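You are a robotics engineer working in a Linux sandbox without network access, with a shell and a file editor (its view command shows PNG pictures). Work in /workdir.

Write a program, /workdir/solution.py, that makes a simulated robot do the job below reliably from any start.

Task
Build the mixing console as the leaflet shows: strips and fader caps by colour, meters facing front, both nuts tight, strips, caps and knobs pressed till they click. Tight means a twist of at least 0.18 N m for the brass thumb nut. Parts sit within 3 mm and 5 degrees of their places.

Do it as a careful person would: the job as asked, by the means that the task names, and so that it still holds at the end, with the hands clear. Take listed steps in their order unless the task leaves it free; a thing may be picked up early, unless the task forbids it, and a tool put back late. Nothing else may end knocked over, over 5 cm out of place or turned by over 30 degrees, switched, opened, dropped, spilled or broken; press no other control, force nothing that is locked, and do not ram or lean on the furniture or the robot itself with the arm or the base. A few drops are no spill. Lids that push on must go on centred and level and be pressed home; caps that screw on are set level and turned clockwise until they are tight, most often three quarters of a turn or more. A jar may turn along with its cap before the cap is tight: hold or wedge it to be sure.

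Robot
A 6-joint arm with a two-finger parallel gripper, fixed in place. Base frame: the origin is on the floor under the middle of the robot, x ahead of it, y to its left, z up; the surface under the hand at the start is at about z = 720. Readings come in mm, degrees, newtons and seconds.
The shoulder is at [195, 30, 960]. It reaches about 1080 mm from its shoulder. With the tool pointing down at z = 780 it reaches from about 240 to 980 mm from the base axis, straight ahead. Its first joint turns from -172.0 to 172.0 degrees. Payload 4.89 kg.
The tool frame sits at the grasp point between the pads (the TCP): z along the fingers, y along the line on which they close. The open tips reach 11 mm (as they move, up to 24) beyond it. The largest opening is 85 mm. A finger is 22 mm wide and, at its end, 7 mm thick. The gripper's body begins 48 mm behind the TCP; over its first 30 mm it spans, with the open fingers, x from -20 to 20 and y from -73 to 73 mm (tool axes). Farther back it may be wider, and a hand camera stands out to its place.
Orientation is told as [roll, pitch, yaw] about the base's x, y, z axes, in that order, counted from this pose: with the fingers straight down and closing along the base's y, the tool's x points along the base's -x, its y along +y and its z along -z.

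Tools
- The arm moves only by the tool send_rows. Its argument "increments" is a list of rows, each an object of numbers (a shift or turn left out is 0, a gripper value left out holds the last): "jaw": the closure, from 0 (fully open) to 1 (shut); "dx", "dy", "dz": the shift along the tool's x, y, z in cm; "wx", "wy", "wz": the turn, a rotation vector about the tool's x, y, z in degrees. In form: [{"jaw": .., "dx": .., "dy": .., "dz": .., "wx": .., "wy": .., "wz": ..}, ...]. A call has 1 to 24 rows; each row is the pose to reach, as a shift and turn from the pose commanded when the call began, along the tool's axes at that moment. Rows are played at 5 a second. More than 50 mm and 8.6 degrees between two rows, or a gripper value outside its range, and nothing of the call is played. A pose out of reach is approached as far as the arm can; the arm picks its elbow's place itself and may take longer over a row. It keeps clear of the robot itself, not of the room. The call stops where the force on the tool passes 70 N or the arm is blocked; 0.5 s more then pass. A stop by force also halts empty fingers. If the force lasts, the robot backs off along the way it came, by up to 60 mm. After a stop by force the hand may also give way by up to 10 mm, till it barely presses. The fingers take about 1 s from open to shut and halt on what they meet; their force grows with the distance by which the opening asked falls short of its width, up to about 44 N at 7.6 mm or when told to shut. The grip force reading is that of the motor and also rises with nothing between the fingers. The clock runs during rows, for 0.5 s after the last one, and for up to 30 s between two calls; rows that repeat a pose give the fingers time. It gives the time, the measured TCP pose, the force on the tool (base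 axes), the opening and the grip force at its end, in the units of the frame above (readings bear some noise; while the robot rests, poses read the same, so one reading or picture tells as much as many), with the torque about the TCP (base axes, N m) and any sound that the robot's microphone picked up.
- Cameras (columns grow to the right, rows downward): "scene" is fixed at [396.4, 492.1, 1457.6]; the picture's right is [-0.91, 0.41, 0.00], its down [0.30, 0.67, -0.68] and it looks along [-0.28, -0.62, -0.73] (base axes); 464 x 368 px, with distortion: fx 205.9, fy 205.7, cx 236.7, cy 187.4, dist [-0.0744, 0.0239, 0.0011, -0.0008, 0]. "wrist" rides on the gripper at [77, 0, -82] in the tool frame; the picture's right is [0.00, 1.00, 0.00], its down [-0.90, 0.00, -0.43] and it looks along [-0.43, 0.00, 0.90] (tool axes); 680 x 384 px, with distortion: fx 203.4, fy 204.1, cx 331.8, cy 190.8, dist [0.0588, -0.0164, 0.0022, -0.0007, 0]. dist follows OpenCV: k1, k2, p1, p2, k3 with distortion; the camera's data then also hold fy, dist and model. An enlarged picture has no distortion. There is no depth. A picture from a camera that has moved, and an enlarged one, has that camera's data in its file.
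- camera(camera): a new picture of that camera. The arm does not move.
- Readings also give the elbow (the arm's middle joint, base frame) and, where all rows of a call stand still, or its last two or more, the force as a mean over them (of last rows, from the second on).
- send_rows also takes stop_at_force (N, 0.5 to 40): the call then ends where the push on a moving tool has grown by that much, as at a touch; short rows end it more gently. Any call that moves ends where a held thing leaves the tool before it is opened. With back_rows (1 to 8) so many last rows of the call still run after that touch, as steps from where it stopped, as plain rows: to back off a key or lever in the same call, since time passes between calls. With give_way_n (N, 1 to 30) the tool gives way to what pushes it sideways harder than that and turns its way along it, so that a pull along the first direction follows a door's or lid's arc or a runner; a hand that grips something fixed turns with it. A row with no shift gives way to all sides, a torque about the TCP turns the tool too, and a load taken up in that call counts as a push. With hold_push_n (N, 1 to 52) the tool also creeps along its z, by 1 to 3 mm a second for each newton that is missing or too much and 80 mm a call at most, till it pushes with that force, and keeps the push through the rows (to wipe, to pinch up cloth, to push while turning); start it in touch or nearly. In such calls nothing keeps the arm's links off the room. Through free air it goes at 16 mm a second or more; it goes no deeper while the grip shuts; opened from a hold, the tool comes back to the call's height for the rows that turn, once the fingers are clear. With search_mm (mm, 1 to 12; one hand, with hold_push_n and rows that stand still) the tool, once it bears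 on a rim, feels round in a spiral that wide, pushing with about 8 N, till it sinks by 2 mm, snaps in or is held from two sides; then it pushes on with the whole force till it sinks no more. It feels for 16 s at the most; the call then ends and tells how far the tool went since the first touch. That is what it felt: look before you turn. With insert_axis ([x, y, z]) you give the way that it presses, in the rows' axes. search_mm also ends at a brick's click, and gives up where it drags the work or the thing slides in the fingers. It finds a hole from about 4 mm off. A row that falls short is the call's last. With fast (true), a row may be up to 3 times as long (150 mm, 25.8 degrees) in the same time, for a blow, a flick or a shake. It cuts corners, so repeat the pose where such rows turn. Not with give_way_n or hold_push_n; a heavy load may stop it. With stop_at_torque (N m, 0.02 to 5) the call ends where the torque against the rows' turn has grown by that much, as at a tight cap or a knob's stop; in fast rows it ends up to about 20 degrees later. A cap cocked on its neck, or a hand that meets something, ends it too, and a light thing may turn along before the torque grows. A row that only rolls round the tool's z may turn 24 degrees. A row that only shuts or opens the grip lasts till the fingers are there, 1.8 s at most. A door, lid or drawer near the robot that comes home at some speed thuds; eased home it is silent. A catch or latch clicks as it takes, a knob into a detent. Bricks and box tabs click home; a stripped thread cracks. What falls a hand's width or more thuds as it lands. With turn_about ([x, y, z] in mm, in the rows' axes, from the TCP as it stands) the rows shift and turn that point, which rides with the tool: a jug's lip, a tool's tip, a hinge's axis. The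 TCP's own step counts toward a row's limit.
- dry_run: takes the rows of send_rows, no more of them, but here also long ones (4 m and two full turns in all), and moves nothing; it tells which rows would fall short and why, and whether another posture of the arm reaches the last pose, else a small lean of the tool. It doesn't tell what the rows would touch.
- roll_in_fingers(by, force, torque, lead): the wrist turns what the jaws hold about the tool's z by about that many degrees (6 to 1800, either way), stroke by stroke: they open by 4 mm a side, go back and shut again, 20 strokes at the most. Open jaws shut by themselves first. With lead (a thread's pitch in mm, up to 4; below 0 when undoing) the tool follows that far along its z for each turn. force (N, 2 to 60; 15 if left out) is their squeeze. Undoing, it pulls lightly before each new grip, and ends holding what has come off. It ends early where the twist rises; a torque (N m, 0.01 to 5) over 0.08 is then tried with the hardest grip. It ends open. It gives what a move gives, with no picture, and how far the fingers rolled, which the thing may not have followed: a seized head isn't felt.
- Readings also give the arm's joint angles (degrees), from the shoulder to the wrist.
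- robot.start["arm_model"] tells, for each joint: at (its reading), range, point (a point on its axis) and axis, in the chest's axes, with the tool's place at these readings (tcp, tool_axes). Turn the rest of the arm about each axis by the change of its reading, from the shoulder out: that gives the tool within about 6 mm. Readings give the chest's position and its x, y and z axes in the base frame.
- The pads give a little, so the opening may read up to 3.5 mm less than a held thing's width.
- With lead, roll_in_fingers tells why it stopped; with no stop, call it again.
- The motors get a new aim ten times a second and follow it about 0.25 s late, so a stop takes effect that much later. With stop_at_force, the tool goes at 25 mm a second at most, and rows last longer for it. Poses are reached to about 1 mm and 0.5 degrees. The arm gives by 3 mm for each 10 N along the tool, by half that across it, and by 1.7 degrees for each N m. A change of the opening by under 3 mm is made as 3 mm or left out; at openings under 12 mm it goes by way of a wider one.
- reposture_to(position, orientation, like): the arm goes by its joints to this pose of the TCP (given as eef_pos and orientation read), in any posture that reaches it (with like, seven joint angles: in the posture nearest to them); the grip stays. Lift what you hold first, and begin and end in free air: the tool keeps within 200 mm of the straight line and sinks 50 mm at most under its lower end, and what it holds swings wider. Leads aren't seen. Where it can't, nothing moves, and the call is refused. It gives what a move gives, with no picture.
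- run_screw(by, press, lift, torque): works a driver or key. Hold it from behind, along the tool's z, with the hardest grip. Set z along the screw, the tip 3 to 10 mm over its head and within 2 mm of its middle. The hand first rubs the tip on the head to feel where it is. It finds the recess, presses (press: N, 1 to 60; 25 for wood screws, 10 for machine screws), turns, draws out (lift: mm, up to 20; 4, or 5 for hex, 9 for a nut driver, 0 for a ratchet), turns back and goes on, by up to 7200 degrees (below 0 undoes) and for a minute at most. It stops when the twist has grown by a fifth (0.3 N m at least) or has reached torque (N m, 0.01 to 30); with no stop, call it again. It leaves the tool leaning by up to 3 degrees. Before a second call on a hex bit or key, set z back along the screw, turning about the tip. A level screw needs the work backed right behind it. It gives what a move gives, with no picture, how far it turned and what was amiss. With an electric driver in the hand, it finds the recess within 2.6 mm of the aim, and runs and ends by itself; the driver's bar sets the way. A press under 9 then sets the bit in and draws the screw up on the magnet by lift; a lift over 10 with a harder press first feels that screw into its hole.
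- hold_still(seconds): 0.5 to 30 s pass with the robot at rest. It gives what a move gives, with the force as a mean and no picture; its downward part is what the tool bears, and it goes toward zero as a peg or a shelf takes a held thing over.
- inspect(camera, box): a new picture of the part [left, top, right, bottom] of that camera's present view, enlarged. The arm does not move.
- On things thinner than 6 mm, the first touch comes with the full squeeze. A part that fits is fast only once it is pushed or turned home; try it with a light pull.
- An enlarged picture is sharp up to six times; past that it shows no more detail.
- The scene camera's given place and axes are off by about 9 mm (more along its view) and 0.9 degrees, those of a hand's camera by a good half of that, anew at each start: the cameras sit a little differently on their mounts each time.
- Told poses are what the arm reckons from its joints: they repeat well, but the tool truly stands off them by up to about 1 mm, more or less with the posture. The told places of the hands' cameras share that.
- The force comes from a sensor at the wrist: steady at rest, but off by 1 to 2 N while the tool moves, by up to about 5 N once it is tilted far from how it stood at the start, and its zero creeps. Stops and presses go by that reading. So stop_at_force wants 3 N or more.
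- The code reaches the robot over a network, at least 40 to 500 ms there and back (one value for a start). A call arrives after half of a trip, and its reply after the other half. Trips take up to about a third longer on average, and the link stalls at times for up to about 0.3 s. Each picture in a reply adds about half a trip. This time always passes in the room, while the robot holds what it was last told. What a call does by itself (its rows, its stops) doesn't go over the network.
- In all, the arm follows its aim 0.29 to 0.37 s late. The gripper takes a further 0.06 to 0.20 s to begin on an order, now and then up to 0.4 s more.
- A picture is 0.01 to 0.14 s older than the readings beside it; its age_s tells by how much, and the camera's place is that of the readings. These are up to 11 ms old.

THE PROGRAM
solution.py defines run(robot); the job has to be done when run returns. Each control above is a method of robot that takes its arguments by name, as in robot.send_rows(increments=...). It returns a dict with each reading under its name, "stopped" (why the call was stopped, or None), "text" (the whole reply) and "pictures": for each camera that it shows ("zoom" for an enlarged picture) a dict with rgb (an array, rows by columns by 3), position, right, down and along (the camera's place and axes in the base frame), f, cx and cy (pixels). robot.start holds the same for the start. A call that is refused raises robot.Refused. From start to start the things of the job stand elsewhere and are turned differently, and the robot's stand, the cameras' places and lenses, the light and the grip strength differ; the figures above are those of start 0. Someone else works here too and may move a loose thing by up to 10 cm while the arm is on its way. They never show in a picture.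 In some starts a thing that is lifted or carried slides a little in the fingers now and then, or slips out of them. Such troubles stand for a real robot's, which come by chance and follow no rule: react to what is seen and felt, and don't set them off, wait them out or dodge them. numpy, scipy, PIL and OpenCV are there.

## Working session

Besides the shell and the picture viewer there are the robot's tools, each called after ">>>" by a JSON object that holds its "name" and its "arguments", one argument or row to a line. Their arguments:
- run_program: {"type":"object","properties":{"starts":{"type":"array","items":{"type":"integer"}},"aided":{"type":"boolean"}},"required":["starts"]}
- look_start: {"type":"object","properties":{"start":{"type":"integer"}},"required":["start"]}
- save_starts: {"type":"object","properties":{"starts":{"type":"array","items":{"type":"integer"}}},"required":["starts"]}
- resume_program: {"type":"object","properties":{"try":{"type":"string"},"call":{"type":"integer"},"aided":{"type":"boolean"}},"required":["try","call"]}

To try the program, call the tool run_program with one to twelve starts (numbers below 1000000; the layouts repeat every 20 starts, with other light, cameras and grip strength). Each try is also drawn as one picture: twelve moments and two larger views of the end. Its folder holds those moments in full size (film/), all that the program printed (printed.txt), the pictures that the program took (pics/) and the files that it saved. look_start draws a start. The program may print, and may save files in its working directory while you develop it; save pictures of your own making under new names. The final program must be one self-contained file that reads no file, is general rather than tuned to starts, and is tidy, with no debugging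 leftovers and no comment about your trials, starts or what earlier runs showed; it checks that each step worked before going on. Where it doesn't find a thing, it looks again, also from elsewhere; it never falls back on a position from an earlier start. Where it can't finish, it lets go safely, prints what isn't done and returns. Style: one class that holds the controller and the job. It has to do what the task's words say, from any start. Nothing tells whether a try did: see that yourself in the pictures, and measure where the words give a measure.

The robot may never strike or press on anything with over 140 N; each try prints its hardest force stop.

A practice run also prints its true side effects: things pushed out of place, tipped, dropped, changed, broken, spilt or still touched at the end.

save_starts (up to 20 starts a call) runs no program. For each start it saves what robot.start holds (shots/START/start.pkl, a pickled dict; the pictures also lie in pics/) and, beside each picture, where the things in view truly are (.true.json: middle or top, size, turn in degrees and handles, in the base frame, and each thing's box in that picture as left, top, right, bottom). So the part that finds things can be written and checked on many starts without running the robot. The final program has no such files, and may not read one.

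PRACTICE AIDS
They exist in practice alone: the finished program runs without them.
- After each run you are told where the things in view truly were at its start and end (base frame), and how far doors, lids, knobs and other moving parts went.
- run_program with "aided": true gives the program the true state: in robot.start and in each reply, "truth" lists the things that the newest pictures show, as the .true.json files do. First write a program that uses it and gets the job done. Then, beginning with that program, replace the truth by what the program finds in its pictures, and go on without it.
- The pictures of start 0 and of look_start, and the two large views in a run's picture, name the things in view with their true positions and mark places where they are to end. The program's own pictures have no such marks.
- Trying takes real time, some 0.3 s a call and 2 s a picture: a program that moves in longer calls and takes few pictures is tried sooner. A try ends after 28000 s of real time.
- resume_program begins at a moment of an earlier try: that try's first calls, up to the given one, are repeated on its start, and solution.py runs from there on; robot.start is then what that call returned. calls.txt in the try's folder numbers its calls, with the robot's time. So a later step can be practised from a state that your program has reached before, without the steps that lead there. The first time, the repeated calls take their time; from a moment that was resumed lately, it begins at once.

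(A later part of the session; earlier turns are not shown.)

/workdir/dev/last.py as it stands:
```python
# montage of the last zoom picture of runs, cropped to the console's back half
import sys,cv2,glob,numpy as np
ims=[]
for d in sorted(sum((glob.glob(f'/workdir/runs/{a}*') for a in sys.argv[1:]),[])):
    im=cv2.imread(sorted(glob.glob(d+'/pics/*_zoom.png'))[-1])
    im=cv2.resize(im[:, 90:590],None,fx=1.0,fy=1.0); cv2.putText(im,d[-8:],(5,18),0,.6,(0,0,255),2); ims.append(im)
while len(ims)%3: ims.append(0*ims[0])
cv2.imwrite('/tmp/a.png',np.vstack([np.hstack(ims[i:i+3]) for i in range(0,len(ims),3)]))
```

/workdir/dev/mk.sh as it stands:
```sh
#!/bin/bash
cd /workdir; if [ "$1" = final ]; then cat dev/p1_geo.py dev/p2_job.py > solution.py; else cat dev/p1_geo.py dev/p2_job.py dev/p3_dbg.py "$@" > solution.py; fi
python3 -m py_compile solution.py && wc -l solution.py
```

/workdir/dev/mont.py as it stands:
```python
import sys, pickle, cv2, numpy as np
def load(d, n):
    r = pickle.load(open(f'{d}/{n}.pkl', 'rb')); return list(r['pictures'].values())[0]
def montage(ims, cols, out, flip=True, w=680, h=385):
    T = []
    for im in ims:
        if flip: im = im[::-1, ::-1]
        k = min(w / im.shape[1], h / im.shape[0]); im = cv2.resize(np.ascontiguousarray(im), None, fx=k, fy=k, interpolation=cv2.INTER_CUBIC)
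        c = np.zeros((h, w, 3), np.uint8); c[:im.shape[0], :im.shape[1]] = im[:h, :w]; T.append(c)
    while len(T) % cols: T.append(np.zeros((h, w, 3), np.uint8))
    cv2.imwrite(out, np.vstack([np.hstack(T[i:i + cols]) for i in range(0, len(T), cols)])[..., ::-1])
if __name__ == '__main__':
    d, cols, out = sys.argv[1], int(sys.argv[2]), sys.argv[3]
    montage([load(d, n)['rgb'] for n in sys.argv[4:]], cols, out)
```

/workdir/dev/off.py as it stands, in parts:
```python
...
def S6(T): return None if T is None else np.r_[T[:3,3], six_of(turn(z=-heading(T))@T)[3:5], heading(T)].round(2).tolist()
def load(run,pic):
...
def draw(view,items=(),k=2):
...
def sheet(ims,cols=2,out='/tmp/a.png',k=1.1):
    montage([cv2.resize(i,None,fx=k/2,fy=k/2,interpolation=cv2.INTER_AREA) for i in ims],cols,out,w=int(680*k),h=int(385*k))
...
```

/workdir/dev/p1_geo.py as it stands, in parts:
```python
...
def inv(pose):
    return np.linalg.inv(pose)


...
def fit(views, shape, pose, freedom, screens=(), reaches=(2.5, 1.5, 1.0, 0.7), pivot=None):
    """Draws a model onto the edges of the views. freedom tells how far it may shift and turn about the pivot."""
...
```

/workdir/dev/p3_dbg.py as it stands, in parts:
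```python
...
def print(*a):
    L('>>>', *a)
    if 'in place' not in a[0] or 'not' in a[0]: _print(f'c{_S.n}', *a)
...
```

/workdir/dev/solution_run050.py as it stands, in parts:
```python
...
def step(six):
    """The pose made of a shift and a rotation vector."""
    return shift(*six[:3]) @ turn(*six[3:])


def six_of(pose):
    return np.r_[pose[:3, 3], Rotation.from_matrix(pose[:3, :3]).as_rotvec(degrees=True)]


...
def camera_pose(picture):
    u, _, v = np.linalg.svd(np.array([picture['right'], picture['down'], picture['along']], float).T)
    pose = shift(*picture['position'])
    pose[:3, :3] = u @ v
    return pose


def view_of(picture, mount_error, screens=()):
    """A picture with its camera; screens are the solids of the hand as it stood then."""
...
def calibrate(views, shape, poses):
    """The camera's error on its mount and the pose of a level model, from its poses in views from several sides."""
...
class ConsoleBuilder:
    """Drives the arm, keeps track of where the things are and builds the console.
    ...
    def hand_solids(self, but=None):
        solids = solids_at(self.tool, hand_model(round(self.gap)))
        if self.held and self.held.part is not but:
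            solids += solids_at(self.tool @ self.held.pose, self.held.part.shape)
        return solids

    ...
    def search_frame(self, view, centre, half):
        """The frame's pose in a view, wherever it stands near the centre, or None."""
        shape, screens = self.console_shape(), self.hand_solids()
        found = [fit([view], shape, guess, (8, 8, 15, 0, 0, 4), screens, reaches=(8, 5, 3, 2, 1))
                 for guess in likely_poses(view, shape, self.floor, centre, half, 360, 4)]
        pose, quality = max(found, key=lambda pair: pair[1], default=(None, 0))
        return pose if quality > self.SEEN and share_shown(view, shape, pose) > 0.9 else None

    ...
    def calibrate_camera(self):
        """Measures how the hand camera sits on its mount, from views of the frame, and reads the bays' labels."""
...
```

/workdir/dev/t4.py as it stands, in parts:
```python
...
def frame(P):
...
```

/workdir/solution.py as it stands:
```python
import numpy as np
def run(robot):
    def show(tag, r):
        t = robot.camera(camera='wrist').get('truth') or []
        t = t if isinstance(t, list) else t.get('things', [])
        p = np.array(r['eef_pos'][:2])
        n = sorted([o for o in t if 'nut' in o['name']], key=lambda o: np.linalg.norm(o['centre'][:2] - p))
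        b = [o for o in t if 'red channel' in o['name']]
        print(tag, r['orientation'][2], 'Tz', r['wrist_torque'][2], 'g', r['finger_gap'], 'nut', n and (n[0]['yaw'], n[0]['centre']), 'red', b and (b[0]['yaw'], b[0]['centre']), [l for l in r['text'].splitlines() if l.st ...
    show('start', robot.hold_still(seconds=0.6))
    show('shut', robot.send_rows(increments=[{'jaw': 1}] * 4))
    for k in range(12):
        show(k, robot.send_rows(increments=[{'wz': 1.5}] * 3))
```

>>> {"name": "resume_program", "arguments": {
  "try": "052_start149",
  "call": 429,
  "aided": true
}}

```text
start 149: the program ran to its end; ended at 935 s after 28 calls; force stops 1, the hardest at 70 N; side effects: none; picture: runs/054_start149/film.png
truly, at the start (base frame, mm): meter bridge middle [697.0, -458.0, 769.0], turned -90.0 degrees; red channel strip middle [587.0, 115.0, 770.0], turned -90.0 degrees; yellow channel strip middle [599.0, 15.0, 770.0], turned -90.0 degrees; green channel strip middle [587.0, 215.0, 770.0], turned -90.0 degrees; blue channel strip middle [599.0, 65.0, 770.0], turned -90.0 degrees; white main strip middle [587.0, 165.0, 769.0], turned -90.0 degrees; brass thumb nut middle [632.0, -395.0, 755.0], turned -90.0 degrees; brass thumb nut middle [632.0, -465.0, 755.0], turned -90.0 degrees; red fader cap middle [515.0, -455.0, 754.0], turned -102.0 degrees; yellow fader cap middle [515.0, -355.0, 754.0], turned -96.0 degrees; green fader cap middle [515.0, -555.0, 754.0], turned -90.0 degrees; blue fader cap middle [515.0, -405.0, 754.0], turned -84.0 degrees; white fader cap middle [515.0, -505.0, 754.0], turned -78.0 degrees; gain knob middle [575.0, -360.0, 755.0], turned -90.0 degrees; gain knob middle [575.0, -410.0, 755.0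], turned -40.0 degrees; gain knob middle [575.0, -460.0, 755.0], turned 10.0 degrees
truly, at the end (base frame, mm): meter bridge middle [648.0, -173.0, 807.0], turned -90.0 degrees; red channel strip middle [574.0, -80.0, 784.0], turned -90.0 degrees; yellow channel strip middle [574.0, -126.0, 784.0], turned -90.0 degrees; green channel strip middle [573.0, -172.0, 784.0], turned -90.0 degrees; blue channel strip middle [573.0, -218.0, 784.0], turned -90.0 degrees; white main strip middle [573.0, -264.0, 783.0], turned -90.0 degrees; brass thumb nut middle [650.0, -280.0, 799.0], turned -16.0 degrees; brass thumb nut middle [648.0, -82.0, 799.0], turned -91.0 degrees; red fader cap middle [515.0, -455.0, 754.0], turned -102.0 degrees; yellow fader cap middle [515.0, -355.0, 754.0], turned -96.0 degrees; green fader cap middle [515.0, -555.0, 754.0], turned -90.0 degrees; blue fader cap middle [515.0, -405.0, 754.0], turned -84.0 degrees; white fader cap middle [515.0, -505.0, 754.0], turned -78.0 degrees; gain knob middle [575.0, -460.0, 755.0], turned 10.0 degrees; red lead plug middle [670.0, 347.0, 727.0], turned -1.0 degrees; red lead plug middle [730.0, 347.0, 727.0], turned -178.0 degrees
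start 0.0 Tz 0.0 g 0.0 nut (-91.0, [648.0, -82.0, 799.0]) red (-90.0, [574.0, -80.0, 784.0]) []
shut 0.0 Tz 0.0 g 0.0 nut (-91.0, [648.0, -82.0, 799.0]) red (-90.0, [574.0, -80.0, 784.0]) []
0 -1.2 Tz 0.01 g 0.0 nut (-91.0, [648.0, -82.0, 799.0]) red (-90.0, [574.0, -80.0, 784.0]) []
1 -2.8 Tz 0.01 g 0.0 nut (-91.0, [648.0, -82.0, 799.0]) red (-90.0, [574.0, -80.0, 784.0]) []
2 -4.4 Tz 0.0 g 0.0 nut (-91.0, [648.0, -82.0, 799.0]) red (-90.0, [574.0, -80.0, 784.0]) []
3 -5.8 Tz 0.01 g 0.0 nut (-91.0, [648.0, -82.0, 799.0]) red (-90.0, [574.0, -80.0, 784.0]) []
4 -7.3 Tz 0.01 g 0.0 nut (-91.0, [648.0, -82.0, 799.0]) red (-90.0, [574.0, -80.0, 784.0]) []
5 -8.8 Tz 0.0 g 0.0 nut (-91.0, [648.0, -82.0, 799.0]) red (-90.0, [574.0, -80.0, 784.0]) []
6 -10.3 Tz 0.0 g 0.0 nut (-91.0, [648.0, -82.0, 799.0]) red (-90.0, [574.0, -80.0, 784.0]) []
7 -11.9 Tz 0.01 g 0.0 nut (-91.0, [648.0, -82.0, 799.0]) red (-90.0, [574.0, -80.0, 784.0]) []
8 -13.3 Tz 0.01 g 0.0 nut (-91.0, [648.0, -82.0, 799.0]) red (-90.0, [574.0, -80.0, 784.0]) []
9 -14.9 Tz 0.0 g 0.0 nut (-91.0, [648.0, -82.0, 799.0]) red (-90.0, [574.0, -80.0, 784.0]) []
10 -16.4 Tz 0.0 g 0.0 nut (-91.0, [648.0, -82.0, 799.0]) red (-90.0, [574.0, -80.0, 784.0]) []
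11 -17.9 Tz 0.01 g 0.0 nut (-91.0, [648.0, -82.0, 799.0]) red (-90.0, [574.0, -80.0, 784.0]) []
```

```bash
cd /workdir; dev/mk.sh final; cmp solution.py dev/solution_run050.py && echo same; python3 dev/last.py 052
```

```text
1658 solution.py
same
```

View /tmp/a.png

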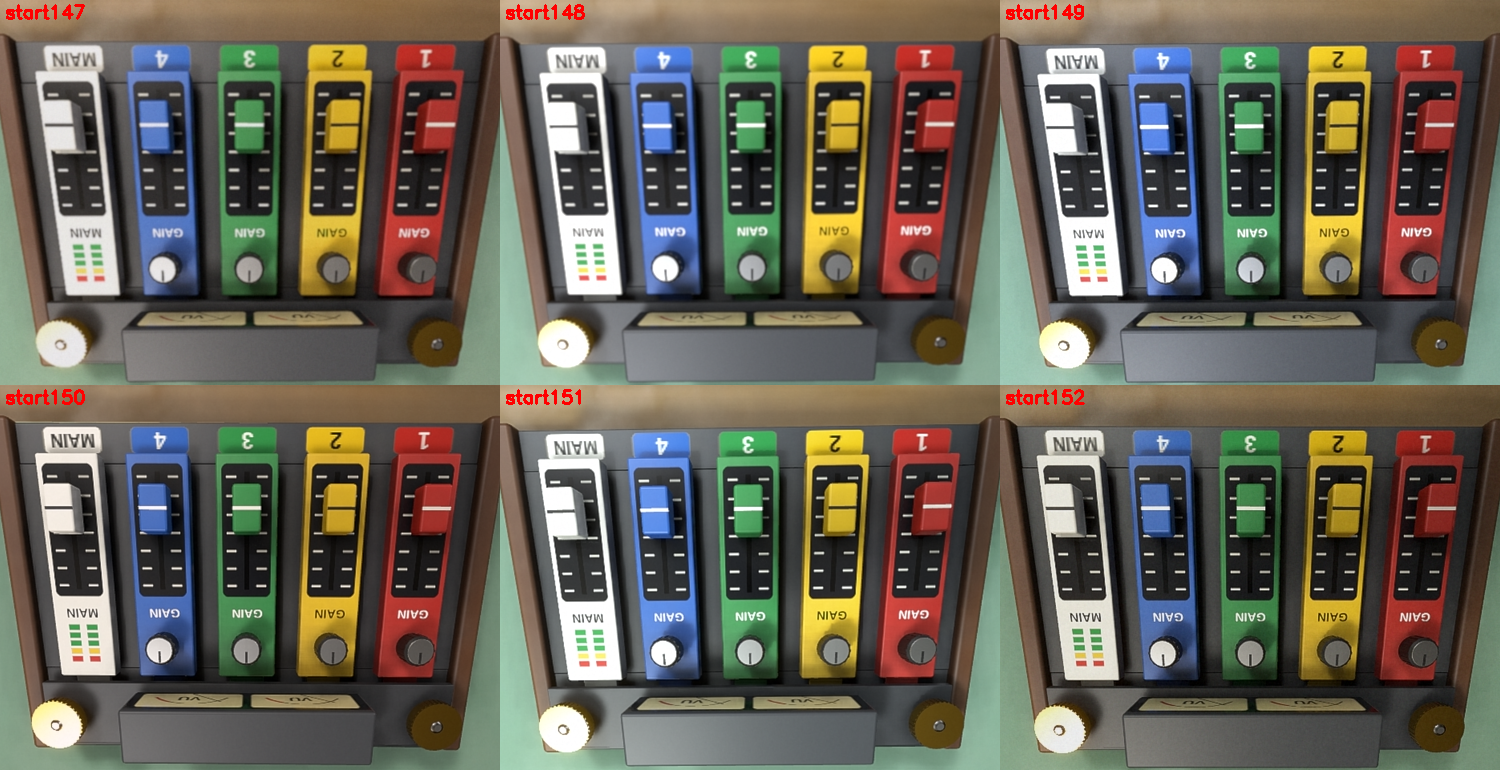

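>>> {"name": "run_program", "arguments": {
  "starts": [153,154,155,156,157,158]
}}

```text
start 153: the program ran to its end; ended at 1007 s after 385 calls; force stops 0; side effects: none; picture: runs/055_start153/film.png
truly, at the start (base frame, mm): meter bridge middle [597.0, -558.0, 769.0], turned -90.0 degrees; red channel strip middle [487.0, 15.0, 770.0], turned -90.0 degrees; yellow channel strip middle [499.0, -85.0, 770.0], turned -90.0 degrees; green channel strip middle [487.0, 115.0, 770.0], turned -90.0 degrees; blue channel strip middle [499.0, -35.0, 770.0], turned -90.0 degrees; white main strip middle [487.0, 65.0, 769.0], turned -90.0 degrees; brass thumb nut middle [532.0, -495.0, 755.0], turned -90.0 degrees; brass thumb nut middle [532.0, -565.0, 755.0], turned -90.0 degrees; red fader cap middle [415.0, -555.0, 754.0], turned -102.0 degrees; yellow fader cap middle [415.0, -455.0, 754.0], turned -96.0 degrees; green fader cap middle [415.0, -655.0, 754.0], turned -90.0 degrees; blue fader cap middle [415.0, -505.0, 754.0], turned -84.0 degrees; white fader cap middle [415.0, -605.0, 754.0], turned -78.0 degrees; gain knob middle [475.0, -460.0, 755.0], turned -90.0 degrees; gain knob middle [475.0, -510.0, 755.0], turned -40.0 degrees; gain knob middle [475.0, -560.0, 755.0], turned 10.0 degrees
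truly, at the end (base frame, mm): meter bridge middle [549.0, -271.0, 807.0], turned -90.0 degrees; red channel strip middle [473.0, -178.0, 784.0], turned -90.0 degrees; yellow channel strip middle [474.0, -224.0, 784.0], turned -90.0 degrees; green channel strip middle [474.0, -270.0, 784.0], turned -90.0 degrees; blue channel strip middle [474.0, -316.0, 784.0], turned -90.0 degrees; white main strip middle [474.0, -362.0, 783.0], turned -90.0 degrees; brass thumb nut middle [551.0, -378.0, 799.0], turned -117.0 degrees; brass thumb nut middle [550.0, -162.0, 799.0], turned -119.0 degrees; red fader cap middle [436.0, -178.0, 802.0], turned -90.0 degrees; yellow fader cap middle [437.0, -224.0, 802.0], turned -90.0 degrees; green fader cap middle [437.0, -270.0, 802.0], turned -90.0 degrees; blue fader cap middle [437.0, -316.0, 802.0], turned -90.0 degrees; white fader cap middle [437.0, -362.0, 802.0], turned -90.0 degrees; gain knob middle [507.0, -316.0, 803.0], turned -89.0 degrees; gain knob middle [507.0, -224.0, 803.0], turned -90.0 degrees; gain knob middle [506.0, -178.0, 803.0], turned -91.0 degrees
yellow strip: it slipped out of the fingers
yellow strip: in place
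blue strip: in place
red strip: in place
white strip: in place
green strip: in place
meter bridge: in place
right nut: in place
left nut: in place
yellow fader cap: in place
blue fader cap: in place
red fader cap: in place
white fader cap: in place
green fader cap: in place
knob of the blue strip: in place
knob of the yellow strip: in place
knob of the red strip: in place
knob of the green strip: in place
the console is built

start 154: the program ran to its end; ended at 938 s after 351 calls; force stops 0; side effects: none; picture: runs/055_start154/film.png
truly, at the start (base frame, mm): meter bridge middle [797.0, -458.0, 769.0], turned -90.0 degrees; red channel strip middle [687.0, 115.0, 770.0], turned -90.0 degrees; yellow channel strip middle [699.0, 15.0, 770.0], turned -90.0 degrees; green channel strip middle [687.0, 215.0, 770.0], turned -90.0 degrees; blue channel strip middle [699.0, 65.0, 770.0], turned -90.0 degrees; white main strip middle [687.0, 165.0, 769.0], turned -90.0 degrees; brass thumb nut middle [732.0, -395.0, 755.0], turned -90.0 degrees; brass thumb nut middle [732.0, -465.0, 755.0], turned -90.0 degrees; red fader cap middle [615.0, -455.0, 754.0], turned -102.0 degrees; yellow fader cap middle [615.0, -355.0, 754.0], turned -96.0 degrees; green fader cap middle [615.0, -555.0, 754.0], turned -90.0 degrees; blue fader cap middle [615.0, -405.0, 754.0], turned -84.0 degrees; white fader cap middle [615.0, -505.0, 754.0], turned -78.0 degrees; gain knob middle [675.0, -360.0, 755.0], turned -90.0 degrees; gain knob middle [675.0, -410.0, 755.0], turned -40.0 degrees; gain knob middle [675.0, -460.0, 755.0], turned 10.0 degrees
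truly, at the end (base frame, mm): meter bridge middle [749.0, -170.0, 807.0], turned -90.0 degrees; red channel strip middle [674.0, -78.0, 784.0], turned -90.0 degrees; yellow channel strip middle [674.0, -124.0, 784.0], turned -90.0 degrees; green channel strip middle [674.0, -170.0, 784.0], turned -90.0 degrees; blue channel strip middle [674.0, -216.0, 784.0], turned -90.0 degrees; white main strip middle [674.0, -262.0, 783.0], turned -90.0 degrees; brass thumb nut middle [751.0, -278.0, 799.0], turned -117.0 degrees; brass thumb nut middle [751.0, -62.0, 799.0], turned -117.0 degrees; red fader cap middle [637.0, -78.0, 802.0], turned -90.0 degrees; yellow fader cap middle [637.0, -124.0, 802.0], turned -90.0 degrees; green fader cap middle [637.0, -170.0, 802.0], turned -90.0 degrees; blue fader cap middle [637.0, -216.0, 802.0], turned -90.0 degrees; white fader cap middle [637.0, -262.0, 802.0], turned -90.0 degrees; gain knob middle [707.0, -216.0, 803.0], turned -90.0 degrees; gain knob middle [707.0, -124.0, 803.0], turned -90.0 degrees; gain knob middle [707.0, -78.0, 803.0], turned -90.0 degrees
yellow strip: in place
blue strip: in place
red strip: in place
white strip: in place
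green strip: in place
meter bridge: in place
right nut: in place
left nut: in place
yellow fader cap: in place
blue fader cap: in place
red fader cap: in place
white fader cap: in place
green fader cap: in place
knob of the blue strip: in place
knob of the yellow strip: in place
knob of the red strip: in place
knob of the green strip: in place
the console is built

start 155: the program ran to its end; ended at 951 s after 371 calls; force stops 0; side effects: none; picture: runs/055_start155/film.png
truly, at the start (base frame, mm): meter bridge middle [697.0, -558.0, 769.0], turned -90.0 degrees; red channel strip middle [587.0, 15.0, 770.0], turned -90.0 degrees; yellow channel strip middle [599.0, -85.0, 770.0], turned -90.0 degrees; green channel strip middle [587.0, 115.0, 770.0], turned -90.0 degrees; blue channel strip middle [599.0, -35.0, 770.0], turned -90.0 degrees; white main strip middle [587.0, 65.0, 769.0], turned -90.0 degrees; brass thumb nut middle [632.0, -495.0, 755.0], turned -90.0 degrees; brass thumb nut middle [632.0, -565.0, 755.0], turned -90.0 degrees; red fader cap middle [515.0, -555.0, 754.0], turned -102.0 degrees; yellow fader cap middle [515.0, -455.0, 754.0], turned -96.0 degrees; green fader cap middle [515.0, -655.0, 754.0], turned -90.0 degrees; blue fader cap middle [515.0, -505.0, 754.0], turned -84.0 degrees; white fader cap middle [515.0, -605.0, 754.0], turned -78.0 degrees; gain knob middle [575.0, -460.0, 755.0], turned -90.0 degrees; gain knob middle [575.0, -510.0, 755.0], turned -40.0 degrees; gain knob middle [575.0, -560.0, 755.0], turned 10.0 degrees
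truly, at the end (base frame, mm): meter bridge middle [647.0, -271.0, 807.0], turned -90.0 degrees; red channel strip middle [573.0, -178.0, 784.0], turned -90.0 degrees; yellow channel strip middle [573.0, -224.0, 784.0], turned -90.0 degrees; green channel strip middle [573.0, -270.0, 784.0], turned -90.0 degrees; blue channel strip middle [574.0, -316.0, 784.0], turned -90.0 degrees; white main strip middle [574.0, -362.0, 783.0], turned -90.0 degrees; brass thumb nut middle [651.0, -378.0, 799.0], turned -117.0 degrees; brass thumb nut middle [650.0, -162.0, 799.0], turned -119.0 degrees; red fader cap middle [536.0, -178.0, 802.0], turned -90.0 degrees; yellow fader cap middle [536.0, -224.0, 802.0], turned -90.0 degrees; green fader cap middle [536.0, -270.0, 802.0], turned -90.0 degrees; blue fader cap middle [537.0, -316.0, 802.0], turned -90.0 degrees; white fader cap middle [537.0, -362.0, 802.0], turned -90.0 degrees; gain knob middle [607.0, -316.0, 803.0], turned -88.0 degrees; gain knob middle [606.0, -270.0, 803.0], turned -90.0 degrees; gain knob middle [606.0, -178.0, 803.0], turned -90.0 degrees
console frame: the views of the console frame do not agree
yellow strip: in place
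blue strip: in place
red strip: in place
white strip: in place
green strip: in place
meter bridge: in place
right nut: in place
left nut: in place
yellow fader cap: in place
blue fader cap: in place
red fader cap: in place
white fader cap: in place
green fader cap: in place
knob of the blue strip: in place
knob of the green strip: in place
knob of the red strip: in place
knob of the yellow strip: in place
the console is built

start 156: the program ran to its end; ended at 881 s after 349 calls; force stops 0; side effects: none; picture: runs/055_start156/film.png
truly, at the start (base frame, mm): meter bridge middle [747.0, -508.0, 769.0], turned -90.0 degrees; red channel strip middle [637.0, 65.0, 770.0], turned -90.0 degrees; yellow channel strip middle [649.0, -35.0, 770.0], turned -90.0 degrees; green channel strip middle [637.0, 165.0, 770.0], turned -90.0 degrees; blue channel strip middle [649.0, 15.0, 770.0], turned -90.0 degrees; white main strip middle [637.0, 115.0, 769.0], turned -90.0 degrees; brass thumb nut middle [682.0, -445.0, 755.0], turned -90.0 degrees; brass thumb nut middle [682.0, -515.0, 755.0], turned -90.0 degrees; red fader cap middle [565.0, -505.0, 754.0], turned -102.0 degrees; yellow fader cap middle [565.0, -405.0, 754.0], turned -96.0 degrees; green fader cap middle [565.0, -605.0, 754.0], turned -90.0 degrees; blue fader cap middle [565.0, -455.0, 754.0], turned -84.0 degrees; white fader cap middle [565.0, -555.0, 754.0], turned -78.0 degrees; gain knob middle [625.0, -410.0, 755.0], turned -90.0 degrees; gain knob middle [625.0, -460.0, 755.0], turned -40.0 degrees; gain knob middle [625.0, -510.0, 755.0], turned 10.0 degrees
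truly, at the end (base frame, mm): meter bridge middle [698.0, -221.0, 807.0], turned -90.0 degrees; red channel strip middle [624.0, -128.0, 784.0], turned -90.0 degrees; yellow channel strip middle [624.0, -174.0, 784.0], turned -90.0 degrees; green channel strip middle [624.0, -220.0, 784.0], turned -90.0 degrees; blue channel strip middle [624.0, -266.0, 784.0], turned -90.0 degrees; white main strip middle [624.0, -312.0, 783.0], turned -90.0 degrees; brass thumb nut middle [701.0, -328.0, 799.0], turned -114.0 degrees; brass thumb nut middle [701.0, -112.0, 799.0], turned -116.0 degrees; red fader cap middle [587.0, -128.0, 802.0], turned -90.0 degrees; yellow fader cap middle [587.0, -174.0, 802.0], turned -90.0 degrees; green fader cap middle [587.0, -220.0, 802.0], turned -90.0 degrees; blue fader cap middle [587.0, -266.0, 802.0], turned -90.0 degrees; white fader cap middle [587.0, -312.0, 802.0], turned -90.0 degrees; gain knob middle [657.0, -266.0, 803.0], turned -89.0 degrees; gain knob middle [657.0, -220.0, 803.0], turned -90.0 degrees; gain knob middle [657.0, -128.0, 803.0], turned -90.0 degrees
yellow strip: in place
blue strip: in place
red strip: in place
white strip: in place
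green strip: in place
meter bridge: in place
right nut: in place
left nut: in place
yellow fader cap: in place
blue fader cap: in place
red fader cap: in place
white fader cap: in place
green fader cap: in place
knob of the blue strip: in place
knob of the green strip: in place
knob of the red strip: in place
knob of the yellow strip: in place
the console is built

start 157: the program ran to its end; ended at 889 s after 372 calls; force stops 0; side effects: none; picture: runs/055_start157/film.png
truly, at the start (base frame, mm): meter bridge middle [747.0, -458.0, 769.0], turned -90.0 degrees; red channel strip middle [637.0, 115.0, 770.0], turned -90.0 degrees; yellow channel strip middle [649.0, 15.0, 770.0], turned -90.0 degrees; green channel strip middle [637.0, 215.0, 770.0], turned -90.0 degrees; blue channel strip middle [649.0, 65.0, 770.0], turned -90.0 degrees; white main strip middle [637.0, 165.0, 769.0], turned -90.0 degrees; brass thumb nut middle [682.0, -395.0, 755.0], turned -90.0 degrees; brass thumb nut middle [682.0, -465.0, 755.0], turned -90.0 degrees; red fader cap middle [565.0, -455.0, 754.0], turned -102.0 degrees; yellow fader cap middle [565.0, -355.0, 754.0], turned -96.0 degrees; green fader cap middle [565.0, -555.0, 754.0], turned -90.0 degrees; blue fader cap middle [565.0, -405.0, 754.0], turned -84.0 degrees; white fader cap middle [565.0, -505.0, 754.0], turned -78.0 degrees; gain knob middle [625.0, -360.0, 755.0], turned -90.0 degrees; gain knob middle [625.0, -410.0, 755.0], turned -40.0 degrees; gain knob middle [625.0, -460.0, 755.0], turned 10.0 degrees
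truly, at the end (base frame, mm): meter bridge middle [698.0, -170.0, 807.0], turned -90.0 degrees; red channel strip middle [624.0, -78.0, 784.0], turned -90.0 degrees; yellow channel strip middle [624.0, -124.0, 784.0], turned -90.0 degrees; green channel strip middle [624.0, -170.0, 784.0], turned -90.0 degrees; blue channel strip middle [624.0, -216.0, 784.0], turned -90.0 degrees; white main strip middle [624.0, -262.0, 783.0], turned -90.0 degrees; brass thumb nut middle [701.0, -278.0, 799.0], turned -116.0 degrees; brass thumb nut middle [701.0, -62.0, 799.0], turned -116.0 degrees; red fader cap middle [587.0, -79.0, 802.0], turned -90.0 degrees; yellow fader cap middle [587.0, -125.0, 802.0], turned -90.0 degrees; green fader cap middle [587.0, -171.0, 802.0], turned -90.0 degrees; blue fader cap middle [587.0, -217.0, 802.0], turned -90.0 degrees; white fader cap middle [587.0, -263.0, 802.0], turned -90.0 degrees; gain knob middle [657.0, -216.0, 803.0], turned -90.0 degrees; gain knob middle [657.0, -124.0, 803.0], turned -90.0 degrees; gain knob middle [657.0, -78.0, 803.0], turned -90.0 degrees
yellow strip: in place
blue strip: in place
red strip: in place
white strip: in place
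green strip: in place
meter bridge: in place
right nut: in place
left nut: in place
yellow fader cap: in place
blue fader cap: in place
red fader cap: in place
white fader cap: in place
green fader cap: in place
knob of the blue strip: in place
knob of the yellow strip: in place
knob of the red strip: in place
knob of the green strip: in place
the console is built

start 158: the program ran to its end; ended at 1057 s after 391 calls; force stops 0; side effects: none; picture: runs/055_start158/film.png
truly, at the start (base frame, mm): meter bridge middle [797.0, -508.0, 769.0], turned -90.0 degrees; red channel strip middle [687.0, 65.0, 770.0], turned -90.0 degrees; yellow channel strip middle [699.0, -35.0, 770.0], turned -90.0 degrees; green channel strip middle [687.0, 165.0, 770.0], turned -90.0 degrees; blue channel strip middle [699.0, 15.0, 770.0], turned -90.0 degrees; white main strip middle [687.0, 115.0, 769.0], turned -90.0 degrees; brass thumb nut middle [732.0, -445.0, 755.0], turned -90.0 degrees; brass thumb nut middle [732.0, -515.0, 755.0], turned -90.0 degrees; red fader cap middle [615.0, -505.0, 754.0], turned -102.0 degrees; yellow fader cap middle [615.0, -405.0, 754.0], turned -96.0 degrees; green fader cap middle [615.0, -605.0, 754.0], turned -90.0 degrees; blue fader cap middle [615.0, -455.0, 754.0], turned -84.0 degrees; white fader cap middle [615.0, -555.0, 754.0], turned -78.0 degrees; gain knob middle [675.0, -410.0, 755.0], turned -90.0 degrees; gain knob middle [675.0, -460.0, 755.0], turned -40.0 degrees; gain knob middle [675.0, -510.0, 755.0], turned 10.0 degrees
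truly, at the end (base frame, mm): meter bridge middle [747.0, -221.0, 807.0], turned -90.0 degrees; red channel strip middle [673.0, -128.0, 784.0], turned -90.0 degrees; yellow channel strip middle [673.0, -174.0, 784.0], turned -90.0 degrees; green channel strip middle [673.0, -220.0, 784.0], turned -90.0 degrees; blue channel strip middle [673.0, -266.0, 784.0], turned -90.0 degrees; white main strip middle [673.0, -312.0, 783.0], turned -90.0 degrees; brass thumb nut middle [750.0, -112.0, 799.0], turned -116.0 degrees; brass thumb nut middle [750.0, -328.0, 799.0], turned -117.0 degrees; red fader cap middle [636.0, -128.0, 802.0], turned -90.0 degrees; yellow fader cap middle [636.0, -174.0, 802.0], turned -90.0 degrees; green fader cap middle [636.0, -220.0, 802.0], turned -90.0 degrees; blue fader cap middle [636.0, -266.0, 802.0], turned -90.0 degrees; white fader cap middle [636.0, -312.0, 802.0], turned -90.0 degrees; gain knob middle [706.0, -220.0, 803.0], turned -90.0 degrees; gain knob middle [706.0, -128.0, 803.0], turned -90.0 degrees; gain knob middle [706.0, -174.0, 803.0], turned -90.0 degrees
yellow strip: in place
blue strip: in place
red strip: in place
white strip: in place
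green strip: it slipped out of the fingers
green strip: in place
meter bridge: in place
left nut: in place
right nut: in place
yellow fader cap: in place
blue fader cap: in place
red fader cap: in place
white fader cap: in place
green fader cap: in place
knob of the green strip: in place
knob of the red strip: in place
knob of the yellow strip: in place
knob of the blue strip: in place
the console is built
```

```bash
cd /workdir; cat dev/off.py | head -60; ls runs/055_start155/pics | head -50 | tr '\n' ' '; head -45 runs/055_start155/calls.txt | tr '\n' ';'
```

```text
import sys, pickle, glob, types
src=open('/workdir/dev/p1_geo.py').read()+open('/workdir/dev/p2_job.py').read()
exec(compile(src,'sol','exec'),globals())
sys.path.insert(0,'/workdir/dev')
from mont import montage
np.set_printoptions(precision=2,suppress=True,linewidth=200)
_start=pickle.load(open('/workdir/shots/0/start.pkl','rb'))
def S6(T): return None if T is None else np.r_[T[:3,3], six_of(turn(z=-heading(T))@T)[3:5], heading(T)].round(2).tolist()
def load(run,pic):
    d=pickle.load(open(glob.glob(f'/workdir/runs/{run}*/v{pic:03d}.pkl')[0],'rb'))
    b=ConsoleBuilder(types.SimpleNamespace(start=_start,Refused=KeyError))
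    b.tool=b.aim=d['tool']; b.gap=d['gap']; b.frame=d['frame']; b.floor=d['floor']; b.white=d['white']; b.mount_error=inv(d['told'])@d['pose']
    if b.frame is not None: b.site=b.frame; b.bench,b.keep_out=bench_model(),keep_out_model()
    if d['parts']:
        b.steps=steps_of(['red','yellow','green','blue','white']); b.parts=[p for s in b.steps for p in s]
        for p in b.parts: p.pose,p.seated=d['parts'][p.name]
    b.P={p.name:p for p in b.parts}
    if d['held']:
        p=b.P[d['held'][0]]; g=min(p.kind.grips,key=lambda g:sum(apart(inv(g.pose),d['held'][1])))
        b.held=Record(part=p,pose=d['held'][1],grip=g,spin=0,slid=False)
    rgb=d['rgb'].astype(np.float32)
    v=Record(rgb=rgb,tone=np.sqrt(rgb+8),told=d['told'],pose=d['pose'],blurred={},screens=(),f=d['f'],dist=None,centre=d['centre'],size=np.array(rgb.shape[1::-1]))
    return b,v
def draw(view,items=(),k=2):
    im=cv2.resize((255*(view.rgb/255)**.7).astype(np.uint8),None,fx=k,fy=k,interpolation=cv2.INTER_CUBIC)
    for shape,pose,screens in items:
        e=showing(view,shape,pose,screens)
        if len(e):
            f=match(view,e,pose,.8); px=project(view,put(pose,e[:,:3]))[0]
            for p,m,s,g in zip(px,f.miss,f.sure,f.grain):
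                cv2.circle(im,tuple(int(round(((a+.5)*k-.5)*16)) for a in p),26,(0,255,255) if s>.3 and abs(m)<max(.4,.7*g) else (255,0,255) if s>.3 else (255,128,0),-1,cv2.LINE_AA,4)
    return im
def sheet(ims,cols=2,out='/tmp/a.png',k=1.1):
    montage([cv2.resize(i,None,fx=k/2,fy=k/2,interpolation=cv2.INTER_AREA) for i in ims],cols,out,w=int(680*k),h=int(385*k))
def everything(b,v):
    it=[(p.shape,p.pose,b.screens(p)) for p in b.standing()]
    if b.frame is not None: it.append((b.frame_shape,b.frame,b.hand_solids()+[s for p in b.standing() for s in solids_at(p.pose,p.shape)]))
    if b.held: it.append((b.held.part.shape,b.tool@b.held.pose,b.screens(b.held.part)))
    return it
if __name__=='__main__':
    raw=sys.argv[1]=='raw'; a=sys.argv[1+raw:]; ims=[]
    for n in a[1:]:
        b,v=load(a[0],int(n)); ims.append(draw(v,() if raw else everything(b,v)))
    sheet(ims,2 if len(ims)<7 else 3,k=1.1 if len(ims)<7 else .8)
000_scene.json 000_scene.png 000_wrist.json 000_wrist.png 002_zoom.json 002_zoom.png 005_zoom.json 005_zoom.png 007_zoom.json 007_zoom.png 010_zoom.json 010_zoom.png 012_zoom.json 012_zoom.png 015_zoom.json 015_zoom.png 018_zoom.json 018_zoom.png 020_zoom.json 020_zoom.png 023_zoom.json 023_zoom.png 025_zoom.json 025_zoom.png 029_zoom.json 029_zoom.png 031_zoom.json 031_zoom.png 034_zoom.json 034_zoom.png 036_zoom.json 036_zoom.png 039_zoom.json 039_zoom.png 042_zoom.json 042_zoom.png 044_zoom.json 044_zoom.png 047_zoom.json 047_zoom.png 049_zoom.json 049_zoom.png 050_zoom.json 050_zoom.png 052_zoom.json 052_zoom.png 053_zoom.json 053_zoom.png 054_zoom.json 054_zoom.png 1 2.4 s send_rows;2 2.5 s inspect;3 5.3 s send_rows;4 5.4 s inspect;5 8.2 s send_rows;6 8.3 s inspect;7 11.2 s send_rows;8 11.3 s inspect;9 14.9 s send_rows;10 15.0 s inspect;11 19.6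 s send_rows;12 19.7 s inspect;13 24.9 s send_rows;14 25.0 s inspect;15 28.4 s send_rows;16 28.6 s inspect;17 32.1 s send_rows;18 32.2 s inspect;19 35.0 s send_rows;20 35.1 s inspect;21 37.2 s send_rows;22 39.0 s send_rows;23 39.1 s inspect;24 41.8 s send_rows;25 41.9 s inspect;26 44.7 s send_rows;27 44.8 s inspect;28 48.3 s send_rows;29 48.4 s inspect;30 53.0 s send_rows;31 53.0 s inspect;32 58.2 s send_rows;33 58.3 s inspect;34 61.6 s send_rows;35 61.7 s inspect;36 65.3 s send_rows;37 65.4 s inspect;38 67.9 s send_rows;39 68.0 s inspect;40 70.3 s inspect;41 70.7 s inspect;42 70.9 s inspect;43 71.3 s inspect;44 71.5 s inspect;45 71.7 s inspect;
```

```bash
cd /workdir; cat > /tmp/c5.py <<'E'
import sys,json,re,os; sys.path.insert(0,'/workdir/dev')
from off import *
run=sys.argv[1]
files=sorted(glob.glob(f'/workdir/runs/{run}/pics/*_zoom.json'))
def P(f):
    d=json.load(open(f)); d['rgb']=cv2.imread(f[:-4]+'png')[...,::-1]; return d
b=ConsoleBuilder(types.SimpleNamespace(start=_start,Refused=KeyError))
w=json.load(open(f'/workdir/runs/{run}/pics/000_wrist.json'))
ims=[]
def V(f):
    v=view_of(P(f),b.mount_error); b.tool=v.told@inv(b.mount); return v
for base in (0,9)[:int(sys.argv[2])]:
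    b.mount_error=np.eye(4)
    v=V(files[base]); c=(560,-150) if base==0 else b.frame[:2,3]
    b.frame=b.search_frame(v,c,380); print('frame',S6(b.frame))
    views,poses=[],[]
    for f in files[base+1:base+9]:
        v=V(f); g=b.search_frame(v,b.frame[:2,3],40)
        pose,q=fit([v],b.frame_shape,b.frame if g is None else g,(20,20,20,3,3,5),b.hand_solids(),reaches=(10,7,4,2.5,1.5,.8))
        err=None
        if q>b.SEEN:
            views.append(v); poses.append(pose); b.mount_error,b.frame,err=calibrate(views,b.frame_shape,poses)
        print(os.path.basename(f),S6(g),S6(pose),round(q,2),err and round(err,2),six_of(b.mount_error))
        if base==0: ims.append(draw(v,[(b.frame_shape,pose,b.hand_solids())]))
sheet(ims,3,k=.7)
E
python3 /tmp/c5.py 055_start155 2
```

```text
Traceback (most recent call last):
  File "/tmp/c5.py", line 7, in <module>
    b=ConsoleBuilder(types.SimpleNamespace(start=_start,Refused=KeyError))
                                                 ^^^^^^
NameError: name '_start' is not defined
```

View /tmp/a.png

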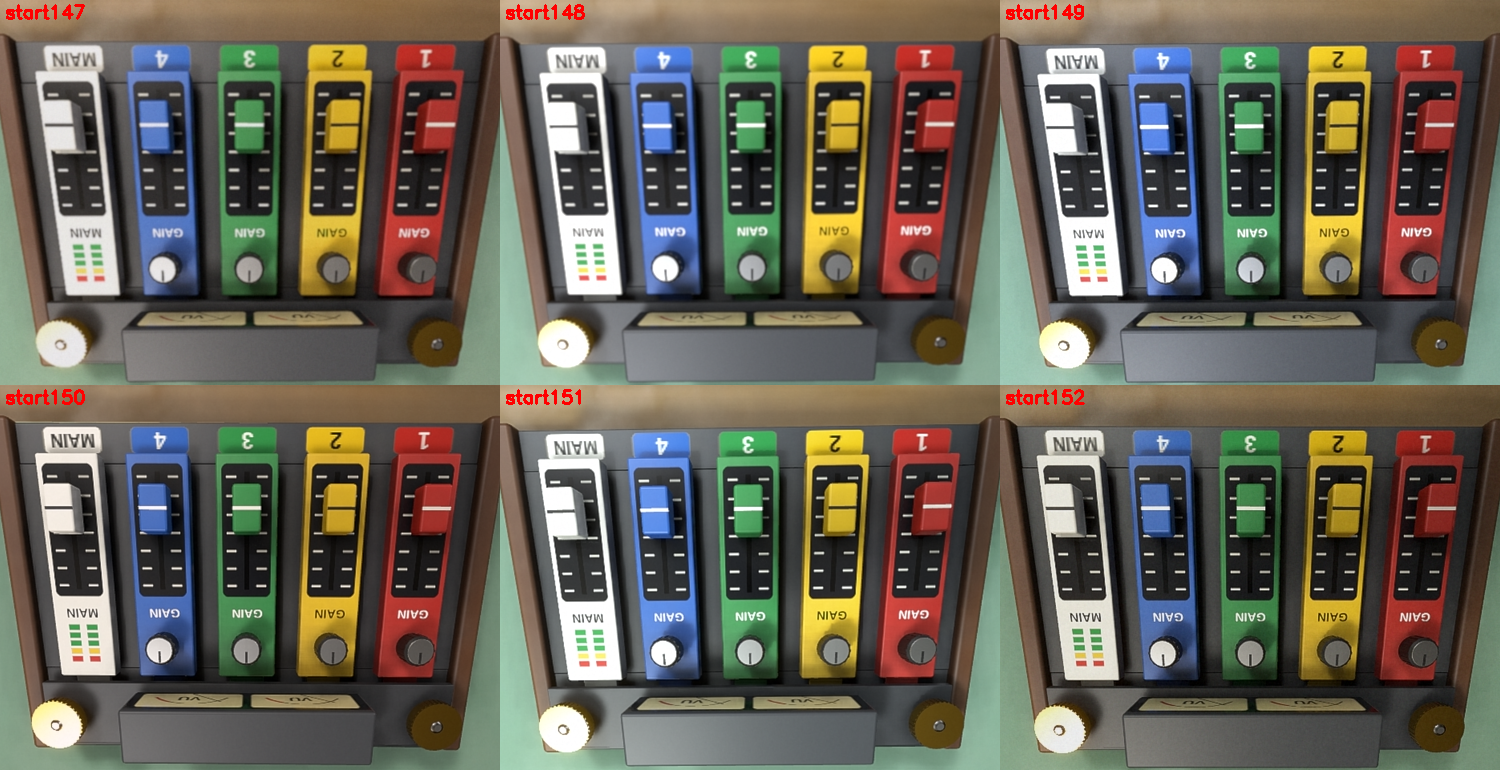

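```bash
cd /workdir; sed -i 's/^from off import \*/from off import *\nfrom off import _start/' /tmp/c5.py; python3 /tmp/c5.py 055_start155 2; cat runs/055_start155/pics/002_zoom.json
```

```text
frame [574.45, -270.57, 770.9, 0.0, 0.0, -0.52]
005_zoom.json [576.43, -224.46, 770.23, 0.0, 0.0, -0.57] [576.49, -224.53, 770.29, -0.37, -0.21, -0.48] 0.73 0.13 [-0.02  0.01  0.01  0.17  0.33  0.08]
007_zoom.json [572.38, -269.22, 768.74, 0.0, 0.0, -0.43] [572.48, -269.03, 768.98, 0.1, -0.24, -0.43] 0.9 43.34 [-0.23  3.39  1.33  0.24  0.27 -0.67]
010_zoom.json [577.56, -267.5, 769.82, 0.0, 0.0, 0.14] [577.5, -267.56, 769.59, -0.29, 0.02, 0.21] 0.94 45.27 [-18.54 -41.25 -14.96  -0.06  -0.49  -1.01]
012_zoom.json [577.28, -213.47, 756.98, 0.0, 0.0, 0.06] [576.88, -213.54, 756.62, -0.15, 1.2, 0.03] 0.95 44.97 [-1.02  0.94 21.72  0.49  0.26 -0.35]
015_zoom.json [579.73, -270.62, 749.45, 0.0, 0.0, -0.14] [579.52, -270.63, 749.48, -0.01, 0.25, -0.14] 0.95 44.95 [-1.05  0.54 21.56  0.4   0.26 -0.36]
018_zoom.json [579.6, -270.7, 749.5, 0.0, 0.0, -0.19] [579.56, -270.69, 749.47, -0.17, 0.27, -0.14] 0.96 44.95 [-0.97  0.29 21.61  0.35  0.25 -0.37]
020_zoom.json None [579.53, -270.54, 749.21, -0.06, 0.14, -0.12] 0.95 44.95 [-1.03  0.31 21.53  0.35  0.26 -0.36]
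023_zoom.json [579.86, -270.55, 749.6, 0.0, 0.0, -0.09] [579.83, -270.51, 749.53, 0.03, 0.1, -0.09] 0.87 44.89 [-0.97  0.02 21.73  0.31  0.25 -0.4 ]
frame [575.21, -270.61, 770.43, 0.0, 0.0, -0.54]
029_zoom.json [576.15, -270.34, 770.41, 0.0, 0.0, -0.58] [576.22, -270.34, 770.52, -0.18, -0.27, -0.54] 0.96 0.09 [-0.01  0.02  0.    0.24  0.16  0.04]
031_zoom.json None [572.58, -269.7, 769.96, -0.03, -0.14, -0.49] 0.94 0.09 [-0.09  2.32  1.32  0.31  0.31 -0.72]
034_zoom.json [576.96, -266.64, 769.41, 0.0, 0.0, 0.23] [576.94, -266.63, 769.38, -0.2, 0.08, 0.26] 0.94 0.1 [ 1.71  5.56  2.76  0.36  0.34 -0.71]
036_zoom.json [583.86, -265.71, 768.19, 0.0, 0.0, 0.21] [583.81, -265.73, 768.07, -0.02, 0.27, 0.2] 0.95 0.11 [-0.98 -0.38 22.95  0.38  0.26 -0.4 ]
039_zoom.json [580.14, -270.63, 747.74, 0.0, 0.0, -0.1] [580.03, -270.64, 747.76, -0.04, 0.13, -0.11] 0.95 0.14 [-0.9   0.03 21.74  0.36  0.28 -0.41]
042_zoom.json [579.65, -270.74, 749.42, 0.0, 0.0, -0.11] [579.63, -270.73, 749.39, -0.14, 0.25, -0.08] 0.95 0.15 [-0.86  0.11 21.7   0.35  0.26 -0.4 ]
044_zoom.json None [579.31, -270.59, 749.04, -0.08, 0.19, -0.06] 0.95 0.18 [-0.93 -0.04 21.75  0.32  0.27 -0.39]
047_zoom.json [579.84, -270.52, 749.05, 0.0, 0.0, -0.07] [579.81, -270.46, 748.98, 0.05, 0.05, -0.08] 0.87 0.18 [-0.99 -0.18 21.84  0.31  0.29 -0.43]
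{"position": [541.3, -149.1, 1168.2], "right": [0.0023, 1.0, -0.0027], "down": [0.9593, -0.0015, 0.2824], "along": [0.2824, -0.0032, -0.9593], "f": 305.0, "cx": 339.7, "cy": 276.4, "age_s": 0.129}
```

```bash
cd /workdir; cat > /tmp/c6.py <<'E'
import sys,json,re,os; sys.path.insert(0,'/workdir/dev')
from off import *
from off import _start
def P(f):
    d=json.load(open(f)); d['rgb']=cv2.imread(f[:-4]+'png')[...,::-1]; return d
def trial(run,extra):
    files=sorted(glob.glob(f'/workdir/runs/{run}/pics/*_zoom.json'))
    b=ConsoleBuilder(types.SimpleNamespace(start=_start,Refused=KeyError))
    it=iter(files)
    def snap(*a):
        d=P(next(it)); T=camera_pose(d); b.tool=T@inv(b.mount); T=T@inv(step(extra))
        d['position']=T[:3,3]; d['right'],d['down'],d['along']=T[:3,:3].T
        b.tool=T@inv(b.mount)
        return view_of(d,b.mount_error)
    b.snap=snap; b.bring_camera=lambda *a:None
    v=snap(); pose=b.search_frame(v,(560,-150),380)
    if pose is None: return 'NOFRAME',None
    b.frame=pose
    try: c=b.calibrate_camera()
    except RuntimeError as e: return 'FAIL '+str(e)[:14],None
    return 'ok',six_of(b.mount_error)
rng=np.random.default_rng(int(sys.argv[1]))
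for run in sys.argv[2:]:
    s,m=trial(run,np.zeros(6)); out=[s,str(None if m is None else m.round(1))]
    if m is None: m=np.array([-1,0,21.8,.3,.3,-.4])
    for z in (-32,-22,22,32):
        want=np.r_[rng.normal(0,6,2),z,rng.normal(0,.8,3)]
        out.append(trial(run,want-m)[0])
    print(run,*out,sep=' | ',flush=True)
E
export OMP_NUM_THREADS=1 OPENBLAS_NUM_THREADS=1
cd runs; A=$(ls -d 050_* 052_start14*); B=$(ls -d 055_* 052_start15*); cd ..
(timeout 570 python3 /tmp/c6.py 1 $A > /tmp/o1 2>&1 &  timeout 570 python3 /tmp/c6.py 2 $B > /tmp/o2 2>&1; wait); cat /tmp/o1 /tmp/o2
```

```text
050_start141 | ok | [-0.5  4.5  9.  -0.1 -0.2 -0.3] | NOFRAME | ok | FAIL the views of t | ok
050_start142 | ok | [ 3.3 -1.2  3.9 -0.1  0.2  0.4] | ok | FAIL the views of t | ok | ok
050_start143 | ok | [ 1.2 -1.3 16.2 -0.2  0.1  0.1] | FAIL the views of t | FAIL the views of t | ok | ok
050_start144 | ok | [ 2.2 -0.4 -2.8 -0.  -0.7 -0.1] | ok | FAIL the views of t | ok | ok
050_start145 | ok | [-3.1  0.5  3.6  0.4 -0.3 -0.1] | NOFRAME | FAIL the views of t | ok | ok
050_start146 | ok | [-6.  -0.1  2.5 -0.5  0.5 -0.3] | ok | FAIL the views of t | ok | FAIL the views of t
052_start147 | ok | [-0.9 -2.8  7.9 -0.5 -0.1  0.1] | FAIL the views of t | FAIL the views of t | ok | ok
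052_start148 | ok | [-0.5 -1.1 -3.2 -0.  -0.4  0.5] | FAIL the views of t | FAIL the views of t | ok | ok
052_start149 | ok | [ 7.9 -4.1  6.  -0.1 -0.3  0.3] | ok | FAIL the views of t | ok | FAIL the views of t
052_start150 | ok | [  0.7  -3.5 -12.2  -0.3  -0.4  -0.3] | ok | FAIL the views of t | ok | ok
052_start151 | ok | [ 1.1  1.9  5.3  0.4 -0.2  0.4] | ok | ok | ok | ok
052_start152 | ok | [-3.5  1.4 11.1  0.2  0.   0.2] | NOFRAME | FAIL the views of t | FAIL the views of t | FAIL the views of t
055_start153 | ok | [ 4.  -2.   4.3  0.2  0.4 -0.1] | FAIL the views of t | ok | FAIL the views of t | ok
055_start154 | ok | [-1.3  4.5 -6.  -0.3  0.   0.3] | ok | ok | FAIL the views of t | ok
055_start155 | FAIL the views of t | None | FAIL the views of t | FAIL the views of t | FAIL the views of t | ok
055_start156 | ok | [-5.3 -0.3 -5.3  0.7 -0.1  0.3] | ok | ok | FAIL the views of t | ok
055_start157 | ok | [-2.2  0.5  4.1 -0.2  0.  -0.7] | ok | FAIL the views of t | ok | ok
055_start158 | ok | [-0.  -0.1  2.1  0.2  0.2  0. ] | FAIL the views of t | ok | ok | FAIL the views of t
```

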